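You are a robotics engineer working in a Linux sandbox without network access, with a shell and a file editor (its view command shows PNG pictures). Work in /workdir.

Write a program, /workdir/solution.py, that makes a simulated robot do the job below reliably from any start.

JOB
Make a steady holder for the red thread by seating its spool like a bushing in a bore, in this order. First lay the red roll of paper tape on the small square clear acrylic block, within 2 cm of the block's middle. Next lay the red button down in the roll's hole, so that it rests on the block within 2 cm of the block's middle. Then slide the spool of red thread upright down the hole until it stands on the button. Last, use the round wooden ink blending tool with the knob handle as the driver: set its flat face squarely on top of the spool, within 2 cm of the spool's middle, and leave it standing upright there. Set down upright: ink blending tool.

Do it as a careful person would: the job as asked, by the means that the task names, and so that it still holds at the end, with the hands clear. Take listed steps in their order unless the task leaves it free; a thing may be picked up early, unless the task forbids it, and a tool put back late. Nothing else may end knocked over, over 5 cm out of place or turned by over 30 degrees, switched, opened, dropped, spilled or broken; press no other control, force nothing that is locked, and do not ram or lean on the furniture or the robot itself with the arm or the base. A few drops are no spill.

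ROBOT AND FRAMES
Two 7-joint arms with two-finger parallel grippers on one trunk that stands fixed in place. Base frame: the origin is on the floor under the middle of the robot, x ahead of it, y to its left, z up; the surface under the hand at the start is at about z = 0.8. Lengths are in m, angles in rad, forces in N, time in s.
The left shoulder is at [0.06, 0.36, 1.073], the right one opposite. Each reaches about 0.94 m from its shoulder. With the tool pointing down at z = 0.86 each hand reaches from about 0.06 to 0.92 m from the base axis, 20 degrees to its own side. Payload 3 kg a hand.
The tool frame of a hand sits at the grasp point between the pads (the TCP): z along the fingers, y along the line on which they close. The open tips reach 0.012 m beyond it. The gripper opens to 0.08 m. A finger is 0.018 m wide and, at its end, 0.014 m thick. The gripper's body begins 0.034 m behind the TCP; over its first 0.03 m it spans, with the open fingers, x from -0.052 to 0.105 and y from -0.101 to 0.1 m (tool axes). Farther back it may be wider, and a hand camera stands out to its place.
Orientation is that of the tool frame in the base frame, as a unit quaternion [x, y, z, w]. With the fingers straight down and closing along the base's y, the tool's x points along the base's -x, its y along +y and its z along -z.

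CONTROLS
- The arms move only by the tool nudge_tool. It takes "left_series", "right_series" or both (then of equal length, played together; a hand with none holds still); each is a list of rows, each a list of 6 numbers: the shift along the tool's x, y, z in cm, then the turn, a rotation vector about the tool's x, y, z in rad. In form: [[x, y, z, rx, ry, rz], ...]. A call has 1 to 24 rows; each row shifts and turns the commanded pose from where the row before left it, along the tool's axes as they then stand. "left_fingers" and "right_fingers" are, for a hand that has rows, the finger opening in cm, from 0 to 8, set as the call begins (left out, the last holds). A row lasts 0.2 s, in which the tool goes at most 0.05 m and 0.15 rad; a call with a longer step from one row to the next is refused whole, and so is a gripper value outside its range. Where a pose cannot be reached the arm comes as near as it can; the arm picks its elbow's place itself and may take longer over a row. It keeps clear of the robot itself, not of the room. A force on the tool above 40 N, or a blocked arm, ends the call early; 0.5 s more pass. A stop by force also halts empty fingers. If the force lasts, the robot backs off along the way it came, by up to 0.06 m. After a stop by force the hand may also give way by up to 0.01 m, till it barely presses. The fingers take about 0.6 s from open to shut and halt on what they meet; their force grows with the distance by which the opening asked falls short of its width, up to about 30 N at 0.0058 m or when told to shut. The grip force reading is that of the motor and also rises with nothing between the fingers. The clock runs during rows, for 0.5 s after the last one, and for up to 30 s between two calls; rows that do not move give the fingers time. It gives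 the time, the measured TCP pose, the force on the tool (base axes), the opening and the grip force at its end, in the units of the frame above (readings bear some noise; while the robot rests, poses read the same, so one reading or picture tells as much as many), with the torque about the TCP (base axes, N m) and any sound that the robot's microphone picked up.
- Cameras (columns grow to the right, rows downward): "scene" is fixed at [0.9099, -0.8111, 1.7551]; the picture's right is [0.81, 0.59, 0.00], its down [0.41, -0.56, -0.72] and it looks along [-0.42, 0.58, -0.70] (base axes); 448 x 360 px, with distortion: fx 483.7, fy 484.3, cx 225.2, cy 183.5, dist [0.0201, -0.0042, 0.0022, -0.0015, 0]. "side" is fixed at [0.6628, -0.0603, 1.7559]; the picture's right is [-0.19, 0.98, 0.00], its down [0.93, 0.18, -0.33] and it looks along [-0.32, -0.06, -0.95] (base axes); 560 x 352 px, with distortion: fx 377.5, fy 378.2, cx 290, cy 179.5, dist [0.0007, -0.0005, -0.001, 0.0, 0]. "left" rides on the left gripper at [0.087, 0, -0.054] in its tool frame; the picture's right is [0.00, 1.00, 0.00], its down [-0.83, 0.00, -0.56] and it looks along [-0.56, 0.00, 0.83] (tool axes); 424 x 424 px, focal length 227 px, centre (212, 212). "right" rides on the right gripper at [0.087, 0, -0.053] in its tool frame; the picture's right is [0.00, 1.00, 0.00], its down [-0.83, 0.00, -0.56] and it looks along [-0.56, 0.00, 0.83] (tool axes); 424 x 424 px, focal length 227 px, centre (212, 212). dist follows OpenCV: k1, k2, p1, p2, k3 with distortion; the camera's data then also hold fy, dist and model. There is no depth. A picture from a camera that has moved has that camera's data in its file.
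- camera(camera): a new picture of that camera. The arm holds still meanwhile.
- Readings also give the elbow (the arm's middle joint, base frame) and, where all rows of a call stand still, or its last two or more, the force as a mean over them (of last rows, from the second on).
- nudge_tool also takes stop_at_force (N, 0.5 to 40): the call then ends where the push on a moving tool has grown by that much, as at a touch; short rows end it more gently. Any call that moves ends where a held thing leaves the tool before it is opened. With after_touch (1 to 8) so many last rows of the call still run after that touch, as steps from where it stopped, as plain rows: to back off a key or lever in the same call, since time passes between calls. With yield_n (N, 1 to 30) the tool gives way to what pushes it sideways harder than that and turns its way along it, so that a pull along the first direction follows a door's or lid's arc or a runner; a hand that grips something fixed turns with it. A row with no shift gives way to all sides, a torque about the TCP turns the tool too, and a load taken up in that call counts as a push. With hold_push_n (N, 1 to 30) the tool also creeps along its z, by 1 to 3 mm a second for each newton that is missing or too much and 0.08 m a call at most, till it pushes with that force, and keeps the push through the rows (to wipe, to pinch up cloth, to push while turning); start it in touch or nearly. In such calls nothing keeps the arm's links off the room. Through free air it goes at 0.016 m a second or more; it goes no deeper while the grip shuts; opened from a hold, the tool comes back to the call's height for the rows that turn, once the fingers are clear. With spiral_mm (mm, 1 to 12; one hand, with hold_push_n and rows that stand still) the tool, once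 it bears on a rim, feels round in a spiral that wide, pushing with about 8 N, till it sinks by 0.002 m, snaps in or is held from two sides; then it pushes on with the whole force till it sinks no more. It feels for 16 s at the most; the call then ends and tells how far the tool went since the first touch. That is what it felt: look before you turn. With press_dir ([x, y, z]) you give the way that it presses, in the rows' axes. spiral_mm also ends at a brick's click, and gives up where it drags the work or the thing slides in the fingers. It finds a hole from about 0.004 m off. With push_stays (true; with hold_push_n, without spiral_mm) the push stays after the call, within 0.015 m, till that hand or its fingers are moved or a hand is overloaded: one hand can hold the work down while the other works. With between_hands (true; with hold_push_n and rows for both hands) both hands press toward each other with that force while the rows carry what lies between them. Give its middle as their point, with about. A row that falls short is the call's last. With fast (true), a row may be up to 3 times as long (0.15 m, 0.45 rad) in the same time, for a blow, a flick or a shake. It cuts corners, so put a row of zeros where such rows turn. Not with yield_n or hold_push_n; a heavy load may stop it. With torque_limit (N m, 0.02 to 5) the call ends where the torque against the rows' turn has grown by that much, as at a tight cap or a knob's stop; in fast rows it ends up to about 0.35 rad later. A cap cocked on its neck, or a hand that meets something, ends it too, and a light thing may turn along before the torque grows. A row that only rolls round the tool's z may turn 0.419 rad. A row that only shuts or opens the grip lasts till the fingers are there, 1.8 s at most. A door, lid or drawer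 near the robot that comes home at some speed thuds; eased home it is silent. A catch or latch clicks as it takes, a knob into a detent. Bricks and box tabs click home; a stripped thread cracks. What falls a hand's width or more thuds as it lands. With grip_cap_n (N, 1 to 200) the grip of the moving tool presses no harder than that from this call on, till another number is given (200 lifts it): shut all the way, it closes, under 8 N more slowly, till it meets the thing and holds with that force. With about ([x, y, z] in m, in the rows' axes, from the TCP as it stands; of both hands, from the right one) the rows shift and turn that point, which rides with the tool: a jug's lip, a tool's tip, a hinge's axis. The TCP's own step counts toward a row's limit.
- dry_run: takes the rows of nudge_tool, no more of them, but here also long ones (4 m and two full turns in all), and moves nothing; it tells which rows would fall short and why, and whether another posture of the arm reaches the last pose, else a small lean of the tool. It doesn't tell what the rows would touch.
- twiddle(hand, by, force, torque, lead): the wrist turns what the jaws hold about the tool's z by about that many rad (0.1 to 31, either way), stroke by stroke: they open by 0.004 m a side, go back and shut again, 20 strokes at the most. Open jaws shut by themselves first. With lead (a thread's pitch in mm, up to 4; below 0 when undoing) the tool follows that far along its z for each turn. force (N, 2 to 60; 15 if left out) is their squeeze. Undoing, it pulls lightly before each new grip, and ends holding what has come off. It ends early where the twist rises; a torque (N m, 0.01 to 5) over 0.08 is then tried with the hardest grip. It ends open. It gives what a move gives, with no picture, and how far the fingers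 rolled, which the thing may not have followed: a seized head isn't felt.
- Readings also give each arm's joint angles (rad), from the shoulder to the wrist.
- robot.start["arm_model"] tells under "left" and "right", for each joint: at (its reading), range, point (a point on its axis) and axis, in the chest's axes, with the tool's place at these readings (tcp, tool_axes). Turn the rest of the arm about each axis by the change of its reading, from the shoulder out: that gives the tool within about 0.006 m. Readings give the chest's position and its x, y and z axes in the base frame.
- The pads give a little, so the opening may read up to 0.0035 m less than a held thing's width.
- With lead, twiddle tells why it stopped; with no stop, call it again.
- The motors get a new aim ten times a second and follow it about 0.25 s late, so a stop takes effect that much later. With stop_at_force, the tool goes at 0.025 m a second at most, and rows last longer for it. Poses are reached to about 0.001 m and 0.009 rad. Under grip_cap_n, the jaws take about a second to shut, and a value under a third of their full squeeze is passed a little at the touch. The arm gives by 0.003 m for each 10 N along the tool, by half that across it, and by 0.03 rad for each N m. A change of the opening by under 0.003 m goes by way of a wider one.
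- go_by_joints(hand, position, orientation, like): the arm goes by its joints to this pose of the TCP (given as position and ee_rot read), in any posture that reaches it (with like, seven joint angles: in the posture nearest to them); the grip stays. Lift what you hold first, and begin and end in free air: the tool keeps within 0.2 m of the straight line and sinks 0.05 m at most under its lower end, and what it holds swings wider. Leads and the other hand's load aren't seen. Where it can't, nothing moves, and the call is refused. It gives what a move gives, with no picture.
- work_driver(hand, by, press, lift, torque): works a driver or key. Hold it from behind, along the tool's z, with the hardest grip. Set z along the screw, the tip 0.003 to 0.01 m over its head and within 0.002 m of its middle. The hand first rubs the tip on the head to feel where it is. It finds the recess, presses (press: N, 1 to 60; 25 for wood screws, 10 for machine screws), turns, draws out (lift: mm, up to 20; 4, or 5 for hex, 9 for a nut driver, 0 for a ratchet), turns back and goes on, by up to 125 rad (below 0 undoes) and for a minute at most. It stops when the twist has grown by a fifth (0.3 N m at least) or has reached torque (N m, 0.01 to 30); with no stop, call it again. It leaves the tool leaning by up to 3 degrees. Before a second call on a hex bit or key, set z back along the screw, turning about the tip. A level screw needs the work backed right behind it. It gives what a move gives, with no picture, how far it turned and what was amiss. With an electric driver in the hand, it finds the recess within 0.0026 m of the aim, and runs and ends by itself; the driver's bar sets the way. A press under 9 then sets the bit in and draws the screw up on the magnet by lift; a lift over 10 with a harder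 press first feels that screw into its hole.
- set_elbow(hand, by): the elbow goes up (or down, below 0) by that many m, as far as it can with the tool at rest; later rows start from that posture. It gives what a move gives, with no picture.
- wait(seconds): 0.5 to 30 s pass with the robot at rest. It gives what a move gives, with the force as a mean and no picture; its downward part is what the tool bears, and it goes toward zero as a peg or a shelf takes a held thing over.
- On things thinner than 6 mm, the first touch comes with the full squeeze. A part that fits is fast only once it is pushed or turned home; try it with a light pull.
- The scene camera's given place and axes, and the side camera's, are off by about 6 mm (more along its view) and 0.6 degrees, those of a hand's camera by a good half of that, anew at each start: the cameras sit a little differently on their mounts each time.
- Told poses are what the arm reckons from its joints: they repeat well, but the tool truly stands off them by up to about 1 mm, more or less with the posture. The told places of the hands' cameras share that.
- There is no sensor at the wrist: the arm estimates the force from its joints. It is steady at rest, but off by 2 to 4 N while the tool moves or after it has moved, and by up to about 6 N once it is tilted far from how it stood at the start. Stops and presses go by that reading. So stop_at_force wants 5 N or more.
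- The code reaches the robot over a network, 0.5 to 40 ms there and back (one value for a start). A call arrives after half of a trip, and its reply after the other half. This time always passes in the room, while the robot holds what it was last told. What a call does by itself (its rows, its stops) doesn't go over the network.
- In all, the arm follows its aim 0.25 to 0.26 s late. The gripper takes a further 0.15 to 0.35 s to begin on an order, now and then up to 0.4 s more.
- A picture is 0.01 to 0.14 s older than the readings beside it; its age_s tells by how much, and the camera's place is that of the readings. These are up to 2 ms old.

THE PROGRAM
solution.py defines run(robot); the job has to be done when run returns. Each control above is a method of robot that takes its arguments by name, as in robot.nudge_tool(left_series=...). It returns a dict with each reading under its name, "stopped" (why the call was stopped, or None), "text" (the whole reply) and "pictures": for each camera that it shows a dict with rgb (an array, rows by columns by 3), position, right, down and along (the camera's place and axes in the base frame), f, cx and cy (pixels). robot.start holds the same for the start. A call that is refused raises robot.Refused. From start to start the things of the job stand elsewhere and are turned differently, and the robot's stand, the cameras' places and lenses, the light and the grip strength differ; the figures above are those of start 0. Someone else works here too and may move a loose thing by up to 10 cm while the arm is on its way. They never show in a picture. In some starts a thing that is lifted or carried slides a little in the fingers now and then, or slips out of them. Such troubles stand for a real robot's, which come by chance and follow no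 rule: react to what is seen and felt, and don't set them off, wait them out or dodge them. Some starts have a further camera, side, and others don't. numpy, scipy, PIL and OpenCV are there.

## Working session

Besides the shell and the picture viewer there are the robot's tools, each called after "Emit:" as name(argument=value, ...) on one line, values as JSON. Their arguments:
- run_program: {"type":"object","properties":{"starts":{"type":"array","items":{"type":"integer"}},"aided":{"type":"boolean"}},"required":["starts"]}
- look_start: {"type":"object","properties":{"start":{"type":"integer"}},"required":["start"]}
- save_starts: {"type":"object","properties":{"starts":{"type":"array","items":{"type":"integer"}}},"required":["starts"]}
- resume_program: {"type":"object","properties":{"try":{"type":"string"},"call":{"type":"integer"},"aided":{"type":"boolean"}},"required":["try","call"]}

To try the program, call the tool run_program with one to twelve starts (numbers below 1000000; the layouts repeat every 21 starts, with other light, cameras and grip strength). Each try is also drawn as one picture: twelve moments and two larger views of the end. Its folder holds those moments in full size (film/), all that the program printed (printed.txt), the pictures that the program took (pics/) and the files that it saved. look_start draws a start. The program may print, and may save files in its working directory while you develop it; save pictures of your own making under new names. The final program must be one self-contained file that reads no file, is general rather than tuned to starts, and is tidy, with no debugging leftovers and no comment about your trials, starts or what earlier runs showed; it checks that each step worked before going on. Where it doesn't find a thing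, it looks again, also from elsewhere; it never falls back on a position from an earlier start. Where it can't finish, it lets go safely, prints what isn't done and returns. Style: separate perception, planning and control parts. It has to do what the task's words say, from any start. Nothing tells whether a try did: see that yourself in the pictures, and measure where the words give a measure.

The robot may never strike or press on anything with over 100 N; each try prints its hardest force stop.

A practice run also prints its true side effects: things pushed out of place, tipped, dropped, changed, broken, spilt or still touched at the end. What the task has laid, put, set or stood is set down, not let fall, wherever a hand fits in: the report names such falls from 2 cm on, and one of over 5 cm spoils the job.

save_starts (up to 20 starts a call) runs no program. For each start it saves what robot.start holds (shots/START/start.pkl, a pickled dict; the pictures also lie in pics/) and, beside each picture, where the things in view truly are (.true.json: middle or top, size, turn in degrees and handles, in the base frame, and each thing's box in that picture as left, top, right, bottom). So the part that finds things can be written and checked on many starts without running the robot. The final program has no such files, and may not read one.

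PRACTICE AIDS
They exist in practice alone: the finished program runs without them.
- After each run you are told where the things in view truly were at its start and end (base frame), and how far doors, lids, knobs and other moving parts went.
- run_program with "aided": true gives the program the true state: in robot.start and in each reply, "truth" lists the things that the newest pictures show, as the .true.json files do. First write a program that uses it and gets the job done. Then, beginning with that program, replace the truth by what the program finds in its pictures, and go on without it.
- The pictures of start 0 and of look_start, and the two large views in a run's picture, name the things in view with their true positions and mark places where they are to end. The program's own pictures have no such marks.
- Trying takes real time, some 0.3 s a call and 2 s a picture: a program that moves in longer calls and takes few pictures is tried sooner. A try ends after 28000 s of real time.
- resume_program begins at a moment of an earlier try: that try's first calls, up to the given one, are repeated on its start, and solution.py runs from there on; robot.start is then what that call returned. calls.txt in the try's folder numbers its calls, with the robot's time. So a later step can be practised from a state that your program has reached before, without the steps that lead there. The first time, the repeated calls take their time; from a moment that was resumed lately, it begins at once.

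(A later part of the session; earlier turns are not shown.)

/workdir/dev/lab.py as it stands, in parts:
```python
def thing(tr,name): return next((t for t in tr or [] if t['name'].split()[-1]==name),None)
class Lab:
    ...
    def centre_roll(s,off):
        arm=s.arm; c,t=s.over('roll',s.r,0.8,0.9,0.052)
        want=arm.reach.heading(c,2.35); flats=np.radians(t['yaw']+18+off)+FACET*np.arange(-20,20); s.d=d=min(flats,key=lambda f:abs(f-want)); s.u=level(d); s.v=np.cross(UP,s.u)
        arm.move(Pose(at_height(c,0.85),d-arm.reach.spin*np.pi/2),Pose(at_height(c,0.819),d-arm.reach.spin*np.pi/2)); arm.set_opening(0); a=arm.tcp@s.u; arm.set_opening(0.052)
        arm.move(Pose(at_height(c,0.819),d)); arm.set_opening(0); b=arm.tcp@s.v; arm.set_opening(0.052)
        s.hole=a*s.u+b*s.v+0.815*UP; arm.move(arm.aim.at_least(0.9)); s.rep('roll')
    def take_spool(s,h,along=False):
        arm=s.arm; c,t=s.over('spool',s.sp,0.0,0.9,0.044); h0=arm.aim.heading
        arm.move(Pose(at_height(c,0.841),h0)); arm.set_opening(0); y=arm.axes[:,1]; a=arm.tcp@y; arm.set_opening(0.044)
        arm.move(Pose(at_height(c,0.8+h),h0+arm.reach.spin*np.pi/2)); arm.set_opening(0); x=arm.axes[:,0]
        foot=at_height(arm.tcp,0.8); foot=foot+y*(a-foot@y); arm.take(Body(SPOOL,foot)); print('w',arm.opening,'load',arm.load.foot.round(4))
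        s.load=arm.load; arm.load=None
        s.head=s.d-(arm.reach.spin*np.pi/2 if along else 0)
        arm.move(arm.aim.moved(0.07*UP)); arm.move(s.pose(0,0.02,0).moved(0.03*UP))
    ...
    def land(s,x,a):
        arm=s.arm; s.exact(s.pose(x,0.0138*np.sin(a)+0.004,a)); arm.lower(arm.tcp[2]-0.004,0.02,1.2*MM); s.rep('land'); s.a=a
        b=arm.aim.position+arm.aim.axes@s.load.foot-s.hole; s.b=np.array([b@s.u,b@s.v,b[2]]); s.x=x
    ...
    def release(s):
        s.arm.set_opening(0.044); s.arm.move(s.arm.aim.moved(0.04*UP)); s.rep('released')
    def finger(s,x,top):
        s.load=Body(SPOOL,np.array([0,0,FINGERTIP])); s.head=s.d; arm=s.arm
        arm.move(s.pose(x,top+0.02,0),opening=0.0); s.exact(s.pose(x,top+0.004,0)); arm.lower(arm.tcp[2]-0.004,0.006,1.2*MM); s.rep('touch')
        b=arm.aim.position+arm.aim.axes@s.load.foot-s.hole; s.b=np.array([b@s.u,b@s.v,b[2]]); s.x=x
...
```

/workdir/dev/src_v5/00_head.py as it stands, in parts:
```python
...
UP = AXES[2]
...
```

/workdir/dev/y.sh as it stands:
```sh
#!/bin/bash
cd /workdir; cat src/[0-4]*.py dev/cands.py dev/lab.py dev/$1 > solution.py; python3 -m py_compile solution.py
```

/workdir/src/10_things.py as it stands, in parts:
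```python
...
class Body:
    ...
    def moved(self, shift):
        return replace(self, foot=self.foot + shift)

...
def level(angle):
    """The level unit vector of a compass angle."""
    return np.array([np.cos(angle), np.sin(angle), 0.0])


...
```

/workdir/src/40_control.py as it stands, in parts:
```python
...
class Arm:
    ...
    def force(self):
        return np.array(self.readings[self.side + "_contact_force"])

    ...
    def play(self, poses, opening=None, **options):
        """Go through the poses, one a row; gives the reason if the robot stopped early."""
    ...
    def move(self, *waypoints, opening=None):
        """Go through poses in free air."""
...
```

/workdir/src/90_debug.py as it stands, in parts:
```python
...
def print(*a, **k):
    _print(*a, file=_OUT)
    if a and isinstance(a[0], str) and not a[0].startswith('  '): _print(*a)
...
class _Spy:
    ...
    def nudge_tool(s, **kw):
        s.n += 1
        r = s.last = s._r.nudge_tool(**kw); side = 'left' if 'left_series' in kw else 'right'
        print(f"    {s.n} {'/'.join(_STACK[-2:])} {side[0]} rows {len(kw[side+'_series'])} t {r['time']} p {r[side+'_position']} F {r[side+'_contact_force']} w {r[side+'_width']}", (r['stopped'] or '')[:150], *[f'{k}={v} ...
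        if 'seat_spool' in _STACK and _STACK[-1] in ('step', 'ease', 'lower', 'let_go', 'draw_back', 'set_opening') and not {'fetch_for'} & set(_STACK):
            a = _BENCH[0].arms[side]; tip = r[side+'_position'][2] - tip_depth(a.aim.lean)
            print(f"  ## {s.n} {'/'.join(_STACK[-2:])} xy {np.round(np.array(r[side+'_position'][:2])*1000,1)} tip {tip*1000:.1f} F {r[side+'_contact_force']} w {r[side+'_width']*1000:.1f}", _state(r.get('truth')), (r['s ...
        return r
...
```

```bash
cd /workdir; cat > dev/f2.py <<'E'
R=np.radians
def replay(robot):
    last=robot.start; u=level(R(200)); p0=np.array(last['left_position'])
    def rep(l):
        tr=l['truth']; r,p,t=thing(tr,'roll'),thing(tr,'spool'),thing(tr,'tool'); F=np.array(l['left_contact_force']); q=(np.array(l['left_position'])-p0)*1000
        out=f"{q@u:.1f} {q[2]:.1f} F {F@u:.0f} {F@np.cross(UP,u):.0f} {F[2]:.0f}"
        if r and p:
            d=(np.array(p['centre'])-r['centre'])*1000; a=R(p['tilt'])
            out+=f" roll {r['centre']} t{r['tilt']} sp t{p['tilt']} d{d.round(0)} x{d@level(R(208))-21.45*np.sin(a):.1f} h{p['centre'][2]*1000-21.45*np.cos(a)-829:.1f}"
        if t: out+=f" tool {t['centre']} t{t['tilt']}"
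        print(out,l['stopped'] or '')
    rep(last); A=Rotation.from_quat(last['left_ee_rot']).as_matrix(); print(A.round(2).tolist(),last['left_width'])
    for k in range(15):
        s=(0.25*u-0.078*UP)@A
        rep(robot.nudge_tool(left_series=[[*map(float,s),0,0,0]]))
def drag(L,off,a0,slope,fast):
    L.centre_roll(off); L.take_spool(0.041); a=R(a0); L.land(-0.0006,a); L.release()
    a=R(L.tilt); x=0.0429*np.sin(a)-0.01375*np.cos(a)-0.001; L.finger(x,0.0429*np.cos(a)+0.01375*np.sin(a)); arm=L.arm
    s=0.002*(L.u-slope*UP)
    if fast:
        for k in range(2):
            arm.play([arm.aim.moved(s*6)]); L.rep('drag')
    else:
        for k in range(12):
            st=arm.play([arm.aim.moved(s)]); L.rep('drag')
            if st or L.tilt>36: break
    arm.move(arm.aim.moved(0.03*UP)); L.rep('up')
def run(robot):
    if robot.start['time']>100: return replay(robot)
    L=Lab(robot)
    a={3:(0,6,0.3,0),9:(0,6,0.3,1),11:(0,10,0.3,0),13:(0,10,0.15,0),14:(0,6,0.5,0),17:(0,10,0.5,0),19:(0,10,0.5,1),21:(18,6,0.3,0)}[L.n]
    print(a); drag(L,*a)
E
dev/y.sh f2.py
```

```text
(no output)
```

Emit:
resume_program(try="048_start131", call=253, aided=true)

```text
start 131: the program ran to its end; ended at 479 s after 15 calls; force stops 0; side effects: spool red tipped; blender is still touched; picture: runs/063_start131/film.png
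truly, at the start (base frame, m): red paper tape roll middle [0.449, -0.205, 0.807], turned 91.0 degrees; small acrylic block middle [0.612, -0.058, 0.809], turned -75.0 degrees; button middle [0.493, -0.133, 0.802], turned 178.0 degrees; thread spool middle [0.467, 0.376, 0.821], turned -129.0 degrees; ink blending tool middle [0.441, -0.08, 0.832], turned 130.0 degrees; large acrylic block middle [0.555, 0.225, 0.806], turned -82.0 degrees; white background card middle [0.57, 0.35, 0.8], turned -94.0 degrees; button middle [0.455, -0.25, 0.802], turned -90.0 degrees; cream note card middle [0.655, 0.225, 0.8], turned -87.0 degrees; medium silver snowflake middle [0.627, -0.048, 0.804], turned -88.0 degrees; white card panel middle [0.668, -0.055, 0.804], turned -129.0 degrees; large silver snowflake middle [0.684, -0.084, 0.804], turned -33.0 degrees; grid paper pad middle [0.674, -0.061, 0.802], turned -90.0 degrees; noel stamp middle [0.735, 0.32, 0.813], turned -100.0 degrees; small silver snowflake middle [0.669, -0.017, 0.804], turned -67.0 degrees; blue ink pad lid middle [0.755, 0.225, 0.812], turned -95.0 degrees
truly, at the end (base frame, m): red paper tape roll middle [0.616, -0.056, 0.822], turned 157.0 degrees; small acrylic block middle [0.613, -0.057, 0.809], turned -75.0 degrees; button middle [0.615, -0.058, 0.816], turned -158.0 degrees; thread spool middle [0.601, -0.064, 0.84], turned -9.0 degrees; ink blending tool middle [0.575, -0.078, 0.892], turned 52.0 degrees; medium silver snowflake middle [0.627, -0.047, 0.804], turned -88.0 degrees; white card panel middle [0.669, -0.054, 0.804], turned -129.0 degrees; grid paper pad middle [0.674, -0.061, 0.802], turned -90.0 degrees; large silver snowflake middle [0.685, -0.083, 0.804], turned -34.0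 degrees; small silver snowflake middle [0.67, -0.017, 0.804], turned -67.0 degrees; button middle [0.455, -0.25, 0.802], turned -90.0 degrees; aqua snowflake middle [0.781, -0.228, 0.817], turned -77.0 degrees; practice card middle [0.806, -0.193, 0.816], turned -100.0 degrees; scratched cutting plate middle [0.8, -0.208, 0.814], turned -96.0 degrees; frosted base plate middle [0.802, -0.212, 0.807], turned -97.0 degrees; yellow plastic shim middle [0.808, -0.209, 0.812], turned -93.0 degrees
truly, parts that move: third advent drawer slides from 0 (shut) to 92 (open) mm: 0 at the start, 0 to 0 on the way, 0 at the end; second advent drawer slides from 0 (shut) to 92 (open) mm: 0 at the start, 0 to 0 on the way, 0 at the end; star punch button slides from 0 (shut) to 8 (open) mm: -0 at the start, -0 to -0 on the way, -0 at the end
0.0 0.0 F 0 0 0 roll [0.615, -0.059, 0.822] t0 sp t8 d[-1. -1. 28.] x-1.6 h-0.2 tool [0.61, -0.065, 0.904] t8 
[[-0.79, 0.6, 0.1], [0.61, 0.79, 0.09], [-0.02, 0.13, -0.99]] 0.019
1.9 0.1 F -1 0 2 roll [0.614, -0.059, 0.822] t1 sp t9 d[-2. -1. 28.] x-1.1 h-0.2 tool [0.608, -0.065, 0.904] t8 
4.0 0.0 F -2 1 3 roll [0.614, -0.059, 0.822] t1 sp t11 d[-2. -2. 28.] x-1.4 h-0.1 tool [0.606, -0.066, 0.904] t8 
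6.9 0.1 F -1 0 3 roll [0.614, -0.059, 0.822] t1 sp t14 d[-3. -2. 27.] x-1.6 h-0.8 tool [0.604, -0.068, 0.904] t8 
9.0 -0.7 F -2 1 5 roll [0.614, -0.059, 0.822] t1 sp t17 d[-4. -2. 27.] x-1.8 h-0.5 tool [0.602, -0.068, 0.903] t8 
12.7 -0.8 F -1 0 4 roll [0.614, -0.059, 0.822] t1 sp t20 d[-5. -3. 26.] x-1.5 h-1.2 tool [0.598, -0.07, 0.903] t9 
14.9 -1.6 F -2 0 5 roll [0.614, -0.059, 0.822] t0 sp t23 d[-6. -4. 25.] x-1.2 h-1.7 tool [0.597, -0.071, 0.902] t9 
18.0 -2.3 F -1 0 6 roll [0.614, -0.059, 0.822] t0 sp t27 d[-7. -4. 25.] x-1.7 h-1.1 tool [0.594, -0.072, 0.901] t9 
20.1 -2.7 F -0 1 7 roll [0.614, -0.059, 0.822] t0 sp t30 d[-7. -4. 24.] x-2.7 h-1.6 tool [0.592, -0.073, 0.901] t9 
23.0 -3.9 F 1 1 6 roll [0.614, -0.058, 0.822] t0 sp t34 d[-8. -6. 23.] x-2.1 h-1.8 tool [0.589, -0.074, 0.9] t10 
25.8 -4.7 F 0 1 6 roll [0.614, -0.058, 0.822] t0 sp t37 d[-9. -6. 23.] x-2.1 h-1.1 tool [0.587, -0.075, 0.899] t10 
28.4 -6.1 F 0 1 5 roll [0.614, -0.058, 0.822] t0 sp t42 d[-10.  -6.  21.] x-2.7 h-1.9 tool [0.584, -0.076, 0.897] t10 
30.7 -8.0 F -1 1 3 roll [0.615, -0.057, 0.822] t0 sp t47 d[-12.  -7.  20.] x-1.8 h-1.6 tool [0.582, -0.077, 0.896] t10 
32.6 -9.0 F -1 1 2 roll [0.616, -0.056, 0.822] t0 sp t51 d[-13.  -8.  19.] x-1.4 h-1.5 tool [0.58, -0.077, 0.895] t10 
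35.2 -10.6 F -1 1 1 roll [0.616, -0.056, 0.822] t1 sp t55 d[-14.  -8.  19.] x-1.5 h-0.3 tool [0.578, -0.077, 0.893] t10 
37.5 -11.4 F -1 -0 1 roll [0.616, -0.056, 0.822] t3 sp t59 d[-15.  -8.  18.] x-1.4 h-0.0 tool [0.575, -0.078, 0.892] t10
```

```bash
cd /workdir; python3 - <<'E'
s=open('dev/f2.py').read()
s=s.replace("""    for k in range(15):
        s=(0.25*u-0.078*UP)@A
        rep(robot.nudge_tool(left_series=[[*map(float,s),0,0,0]]))""","""    u=level(R(208))
    for x,z in [(0.4,0.05)]*3+[(0.05,0.15)]*10:
        s=(x*u-z*UP)@A
        l=robot.nudge_tool(left_series=[[*map(float,s),0,0,0]]); rep(l)
        if l['stopped']: break""")
s=s.replace("""    if fast:
""","""    if fast>1:
        for k in range(10):
            arm.play([arm.aim.moved(0.002*L.u-0.0003*UP)]); L.rep('drag')
            if L.tilt>=fast-1: break
        for k in range(9):
            st=arm.play([arm.aim.moved(-0.0016*UP)]); L.rep('press')
            if st or L.tilt>36 or arm.force[2]>32: break
    elif fast:
""")
s=s.replace("21:(18,6,0.3,0)}","21:(18,6,0.3,0),24:(0,8,0,15),30:(0,8,0,21)}")
open('dev/f2.py','w').write(s)
E
dev/y.sh f2.py
```

```text
(no output)
```

Emit:
resume_program(try="048_start131", call=253, aided=true)

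```text
start 131: the program ran to its end; ended at 477 s after 13 calls; force stops 0; side effects: blender is still touched; blender does not stay where it was left; picture: runs/064_start131/film.png
truly, at the start (base frame, m): red paper tape roll middle [0.449, -0.205, 0.807], turned 91.0 degrees; small acrylic block middle [0.612, -0.058, 0.809], turned -75.0 degrees; button middle [0.493, -0.133, 0.802], turned 178.0 degrees; thread spool middle [0.467, 0.376, 0.821], turned -129.0 degrees; ink blending tool middle [0.441, -0.08, 0.832], turned 130.0 degrees; large acrylic block middle [0.555, 0.225, 0.806], turned -82.0 degrees; white background card middle [0.57, 0.35, 0.8], turned -94.0 degrees; button middle [0.455, -0.25, 0.802], turned -90.0 degrees; cream note card middle [0.655, 0.225, 0.8], turned -87.0 degrees; medium silver snowflake middle [0.627, -0.048, 0.804], turned -88.0 degrees; white card panel middle [0.668, -0.055, 0.804], turned -129.0 degrees; large silver snowflake middle [0.684, -0.084, 0.804], turned -33.0 degrees; grid paper pad middle [0.674, -0.061, 0.802], turned -90.0 degrees; noel stamp middle [0.735, 0.32, 0.813], turned -100.0 degrees; small silver snowflake middle [0.669, -0.017, 0.804], turned -67.0 degrees; blue ink pad lid middle [0.755, 0.225, 0.812], turned -95.0 degrees
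truly, at the end (base frame, m): red paper tape roll middle [0.616, -0.057, 0.821], turned 156.0 degrees; small acrylic block middle [0.613, -0.057, 0.809], turned -75.0 degrees; thread spool middle [0.609, -0.064, 0.842], turned 1.0 degrees; ink blending tool middle [0.596, -0.076, 0.896], turned 52.0 degrees; medium silver snowflake middle [0.628, -0.047, 0.804], turned -88.0 degrees; white card panel middle [0.669, -0.054, 0.804], turned -129.0 degrees; grid paper pad middle [0.674, -0.061, 0.802], turned -90.0 degrees; large silver snowflake middle [0.685, -0.083, 0.804], turned -34.0 degrees; small silver snowflake middle [0.67, -0.017, 0.804], turned -67.0 degrees; button middle [0.455, -0.25, 0.802], turned -90.0 degrees; aqua snowflake middle [0.781, -0.228, 0.817], turned -77.0 degrees; practice card middle [0.806, -0.193, 0.816], turned -100.0 degrees; scratched cutting plate middle [0.8, -0.208, 0.814], turned -96.0 degrees; frosted base plate middle [0.802, -0.212, 0.807], turned -97.0 degrees; yellow plastic shim middle [0.808, -0.209, 0.812], turned -93.0 degrees; large acrylic block middle [0.555, 0.225, 0.806], turned -82.0 degrees
0.0 0.0 F 0 0 0 roll [0.615, -0.059, 0.822] t0 sp t8 d[-1. -1. 28.] x-1.6 h-0.2 tool [0.61, -0.065, 0.904] t8 
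[[-0.79, 0.6, 0.1], [0.61, 0.79, 0.09], [-0.02, 0.13, -0.99]] 0.019
3.5 0.4 F -1 0 2 roll [0.614, -0.059, 0.822] t1 sp t11 d[-2. -2. 28.] x-1.4 h-0.1 tool [0.607, -0.067, 0.904] t8 
8.0 0.4 F -1 0 2 roll [0.614, -0.059, 0.822] t1 sp t17 d[-3. -3. 27.] x-2.2 h-0.5 tool [0.603, -0.069, 0.904] t8 
12.0 -0.2 F -1 -0 1 roll [0.614, -0.059, 0.822] t1 sp t22 d[-5. -3. 26.] x-2.2 h-0.9 tool [0.599, -0.071, 0.903] t8 
12.1 -0.7 F -0 1 3 roll [0.615, -0.059, 0.822] t0 sp t23 d[-6. -3. 26.] x-1.7 h-0.7 tool [0.599, -0.071, 0.903] t8 
12.8 -1.0 F -0 1 5 roll [0.615, -0.059, 0.822] t0 sp t24 d[-6. -3. 26.] x-2.0 h-0.6 tool [0.599, -0.072, 0.903] t8 
13.6 -1.4 F -1 0 6 roll [0.615, -0.059, 0.822] t0 sp t25 d[-6. -4. 25.] x-1.9 h-1.4 tool [0.598, -0.072, 0.902] t8 
14.3 -1.8 F 0 -1 8 roll [0.615, -0.059, 0.822] t0 sp t26 d[-6. -4. 25.] x-2.2 h-1.3 tool [0.598, -0.073, 0.902] t8 
15.4 -3.1 F 1 2 11 roll [0.615, -0.058, 0.822] t0 sp t26 d[-6. -5. 24.] x-1.8 h-2.3 tool [0.597, -0.074, 0.901] t9 
15.7 -3.8 F 2 2 10 roll [0.615, -0.058, 0.822] t0 sp t27 d[-6. -6. 23.] x-1.6 h-3.1 tool [0.597, -0.075, 0.9] t10 
16.2 -4.7 F 1 1 12 roll [0.615, -0.058, 0.821] t0 sp t27 d[-6. -6. 24.] x-1.6 h-3.1 tool [0.597, -0.075, 0.899] t10 
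17.1 -5.4 F 2 1 12 roll [0.615, -0.058, 0.821] t0 sp t28 d[-6. -6. 23.] x-2.0 h-3.9 tool [0.597, -0.076, 0.898] t10 
17.3 -7.1 F 1 2 13 roll [0.615, -0.057, 0.821] t0 sp t29 d[-6. -7. 22.] x-1.8 h-4.8 tool [0.597, -0.076, 0.897] t11 
18.0 -8.0 F 2 2 13 roll [0.616, -0.057, 0.821] t0 sp t29 d[-7. -7. 21.] x-0.9 h-5.8 tool [0.596, -0.076, 0.896] t12
```

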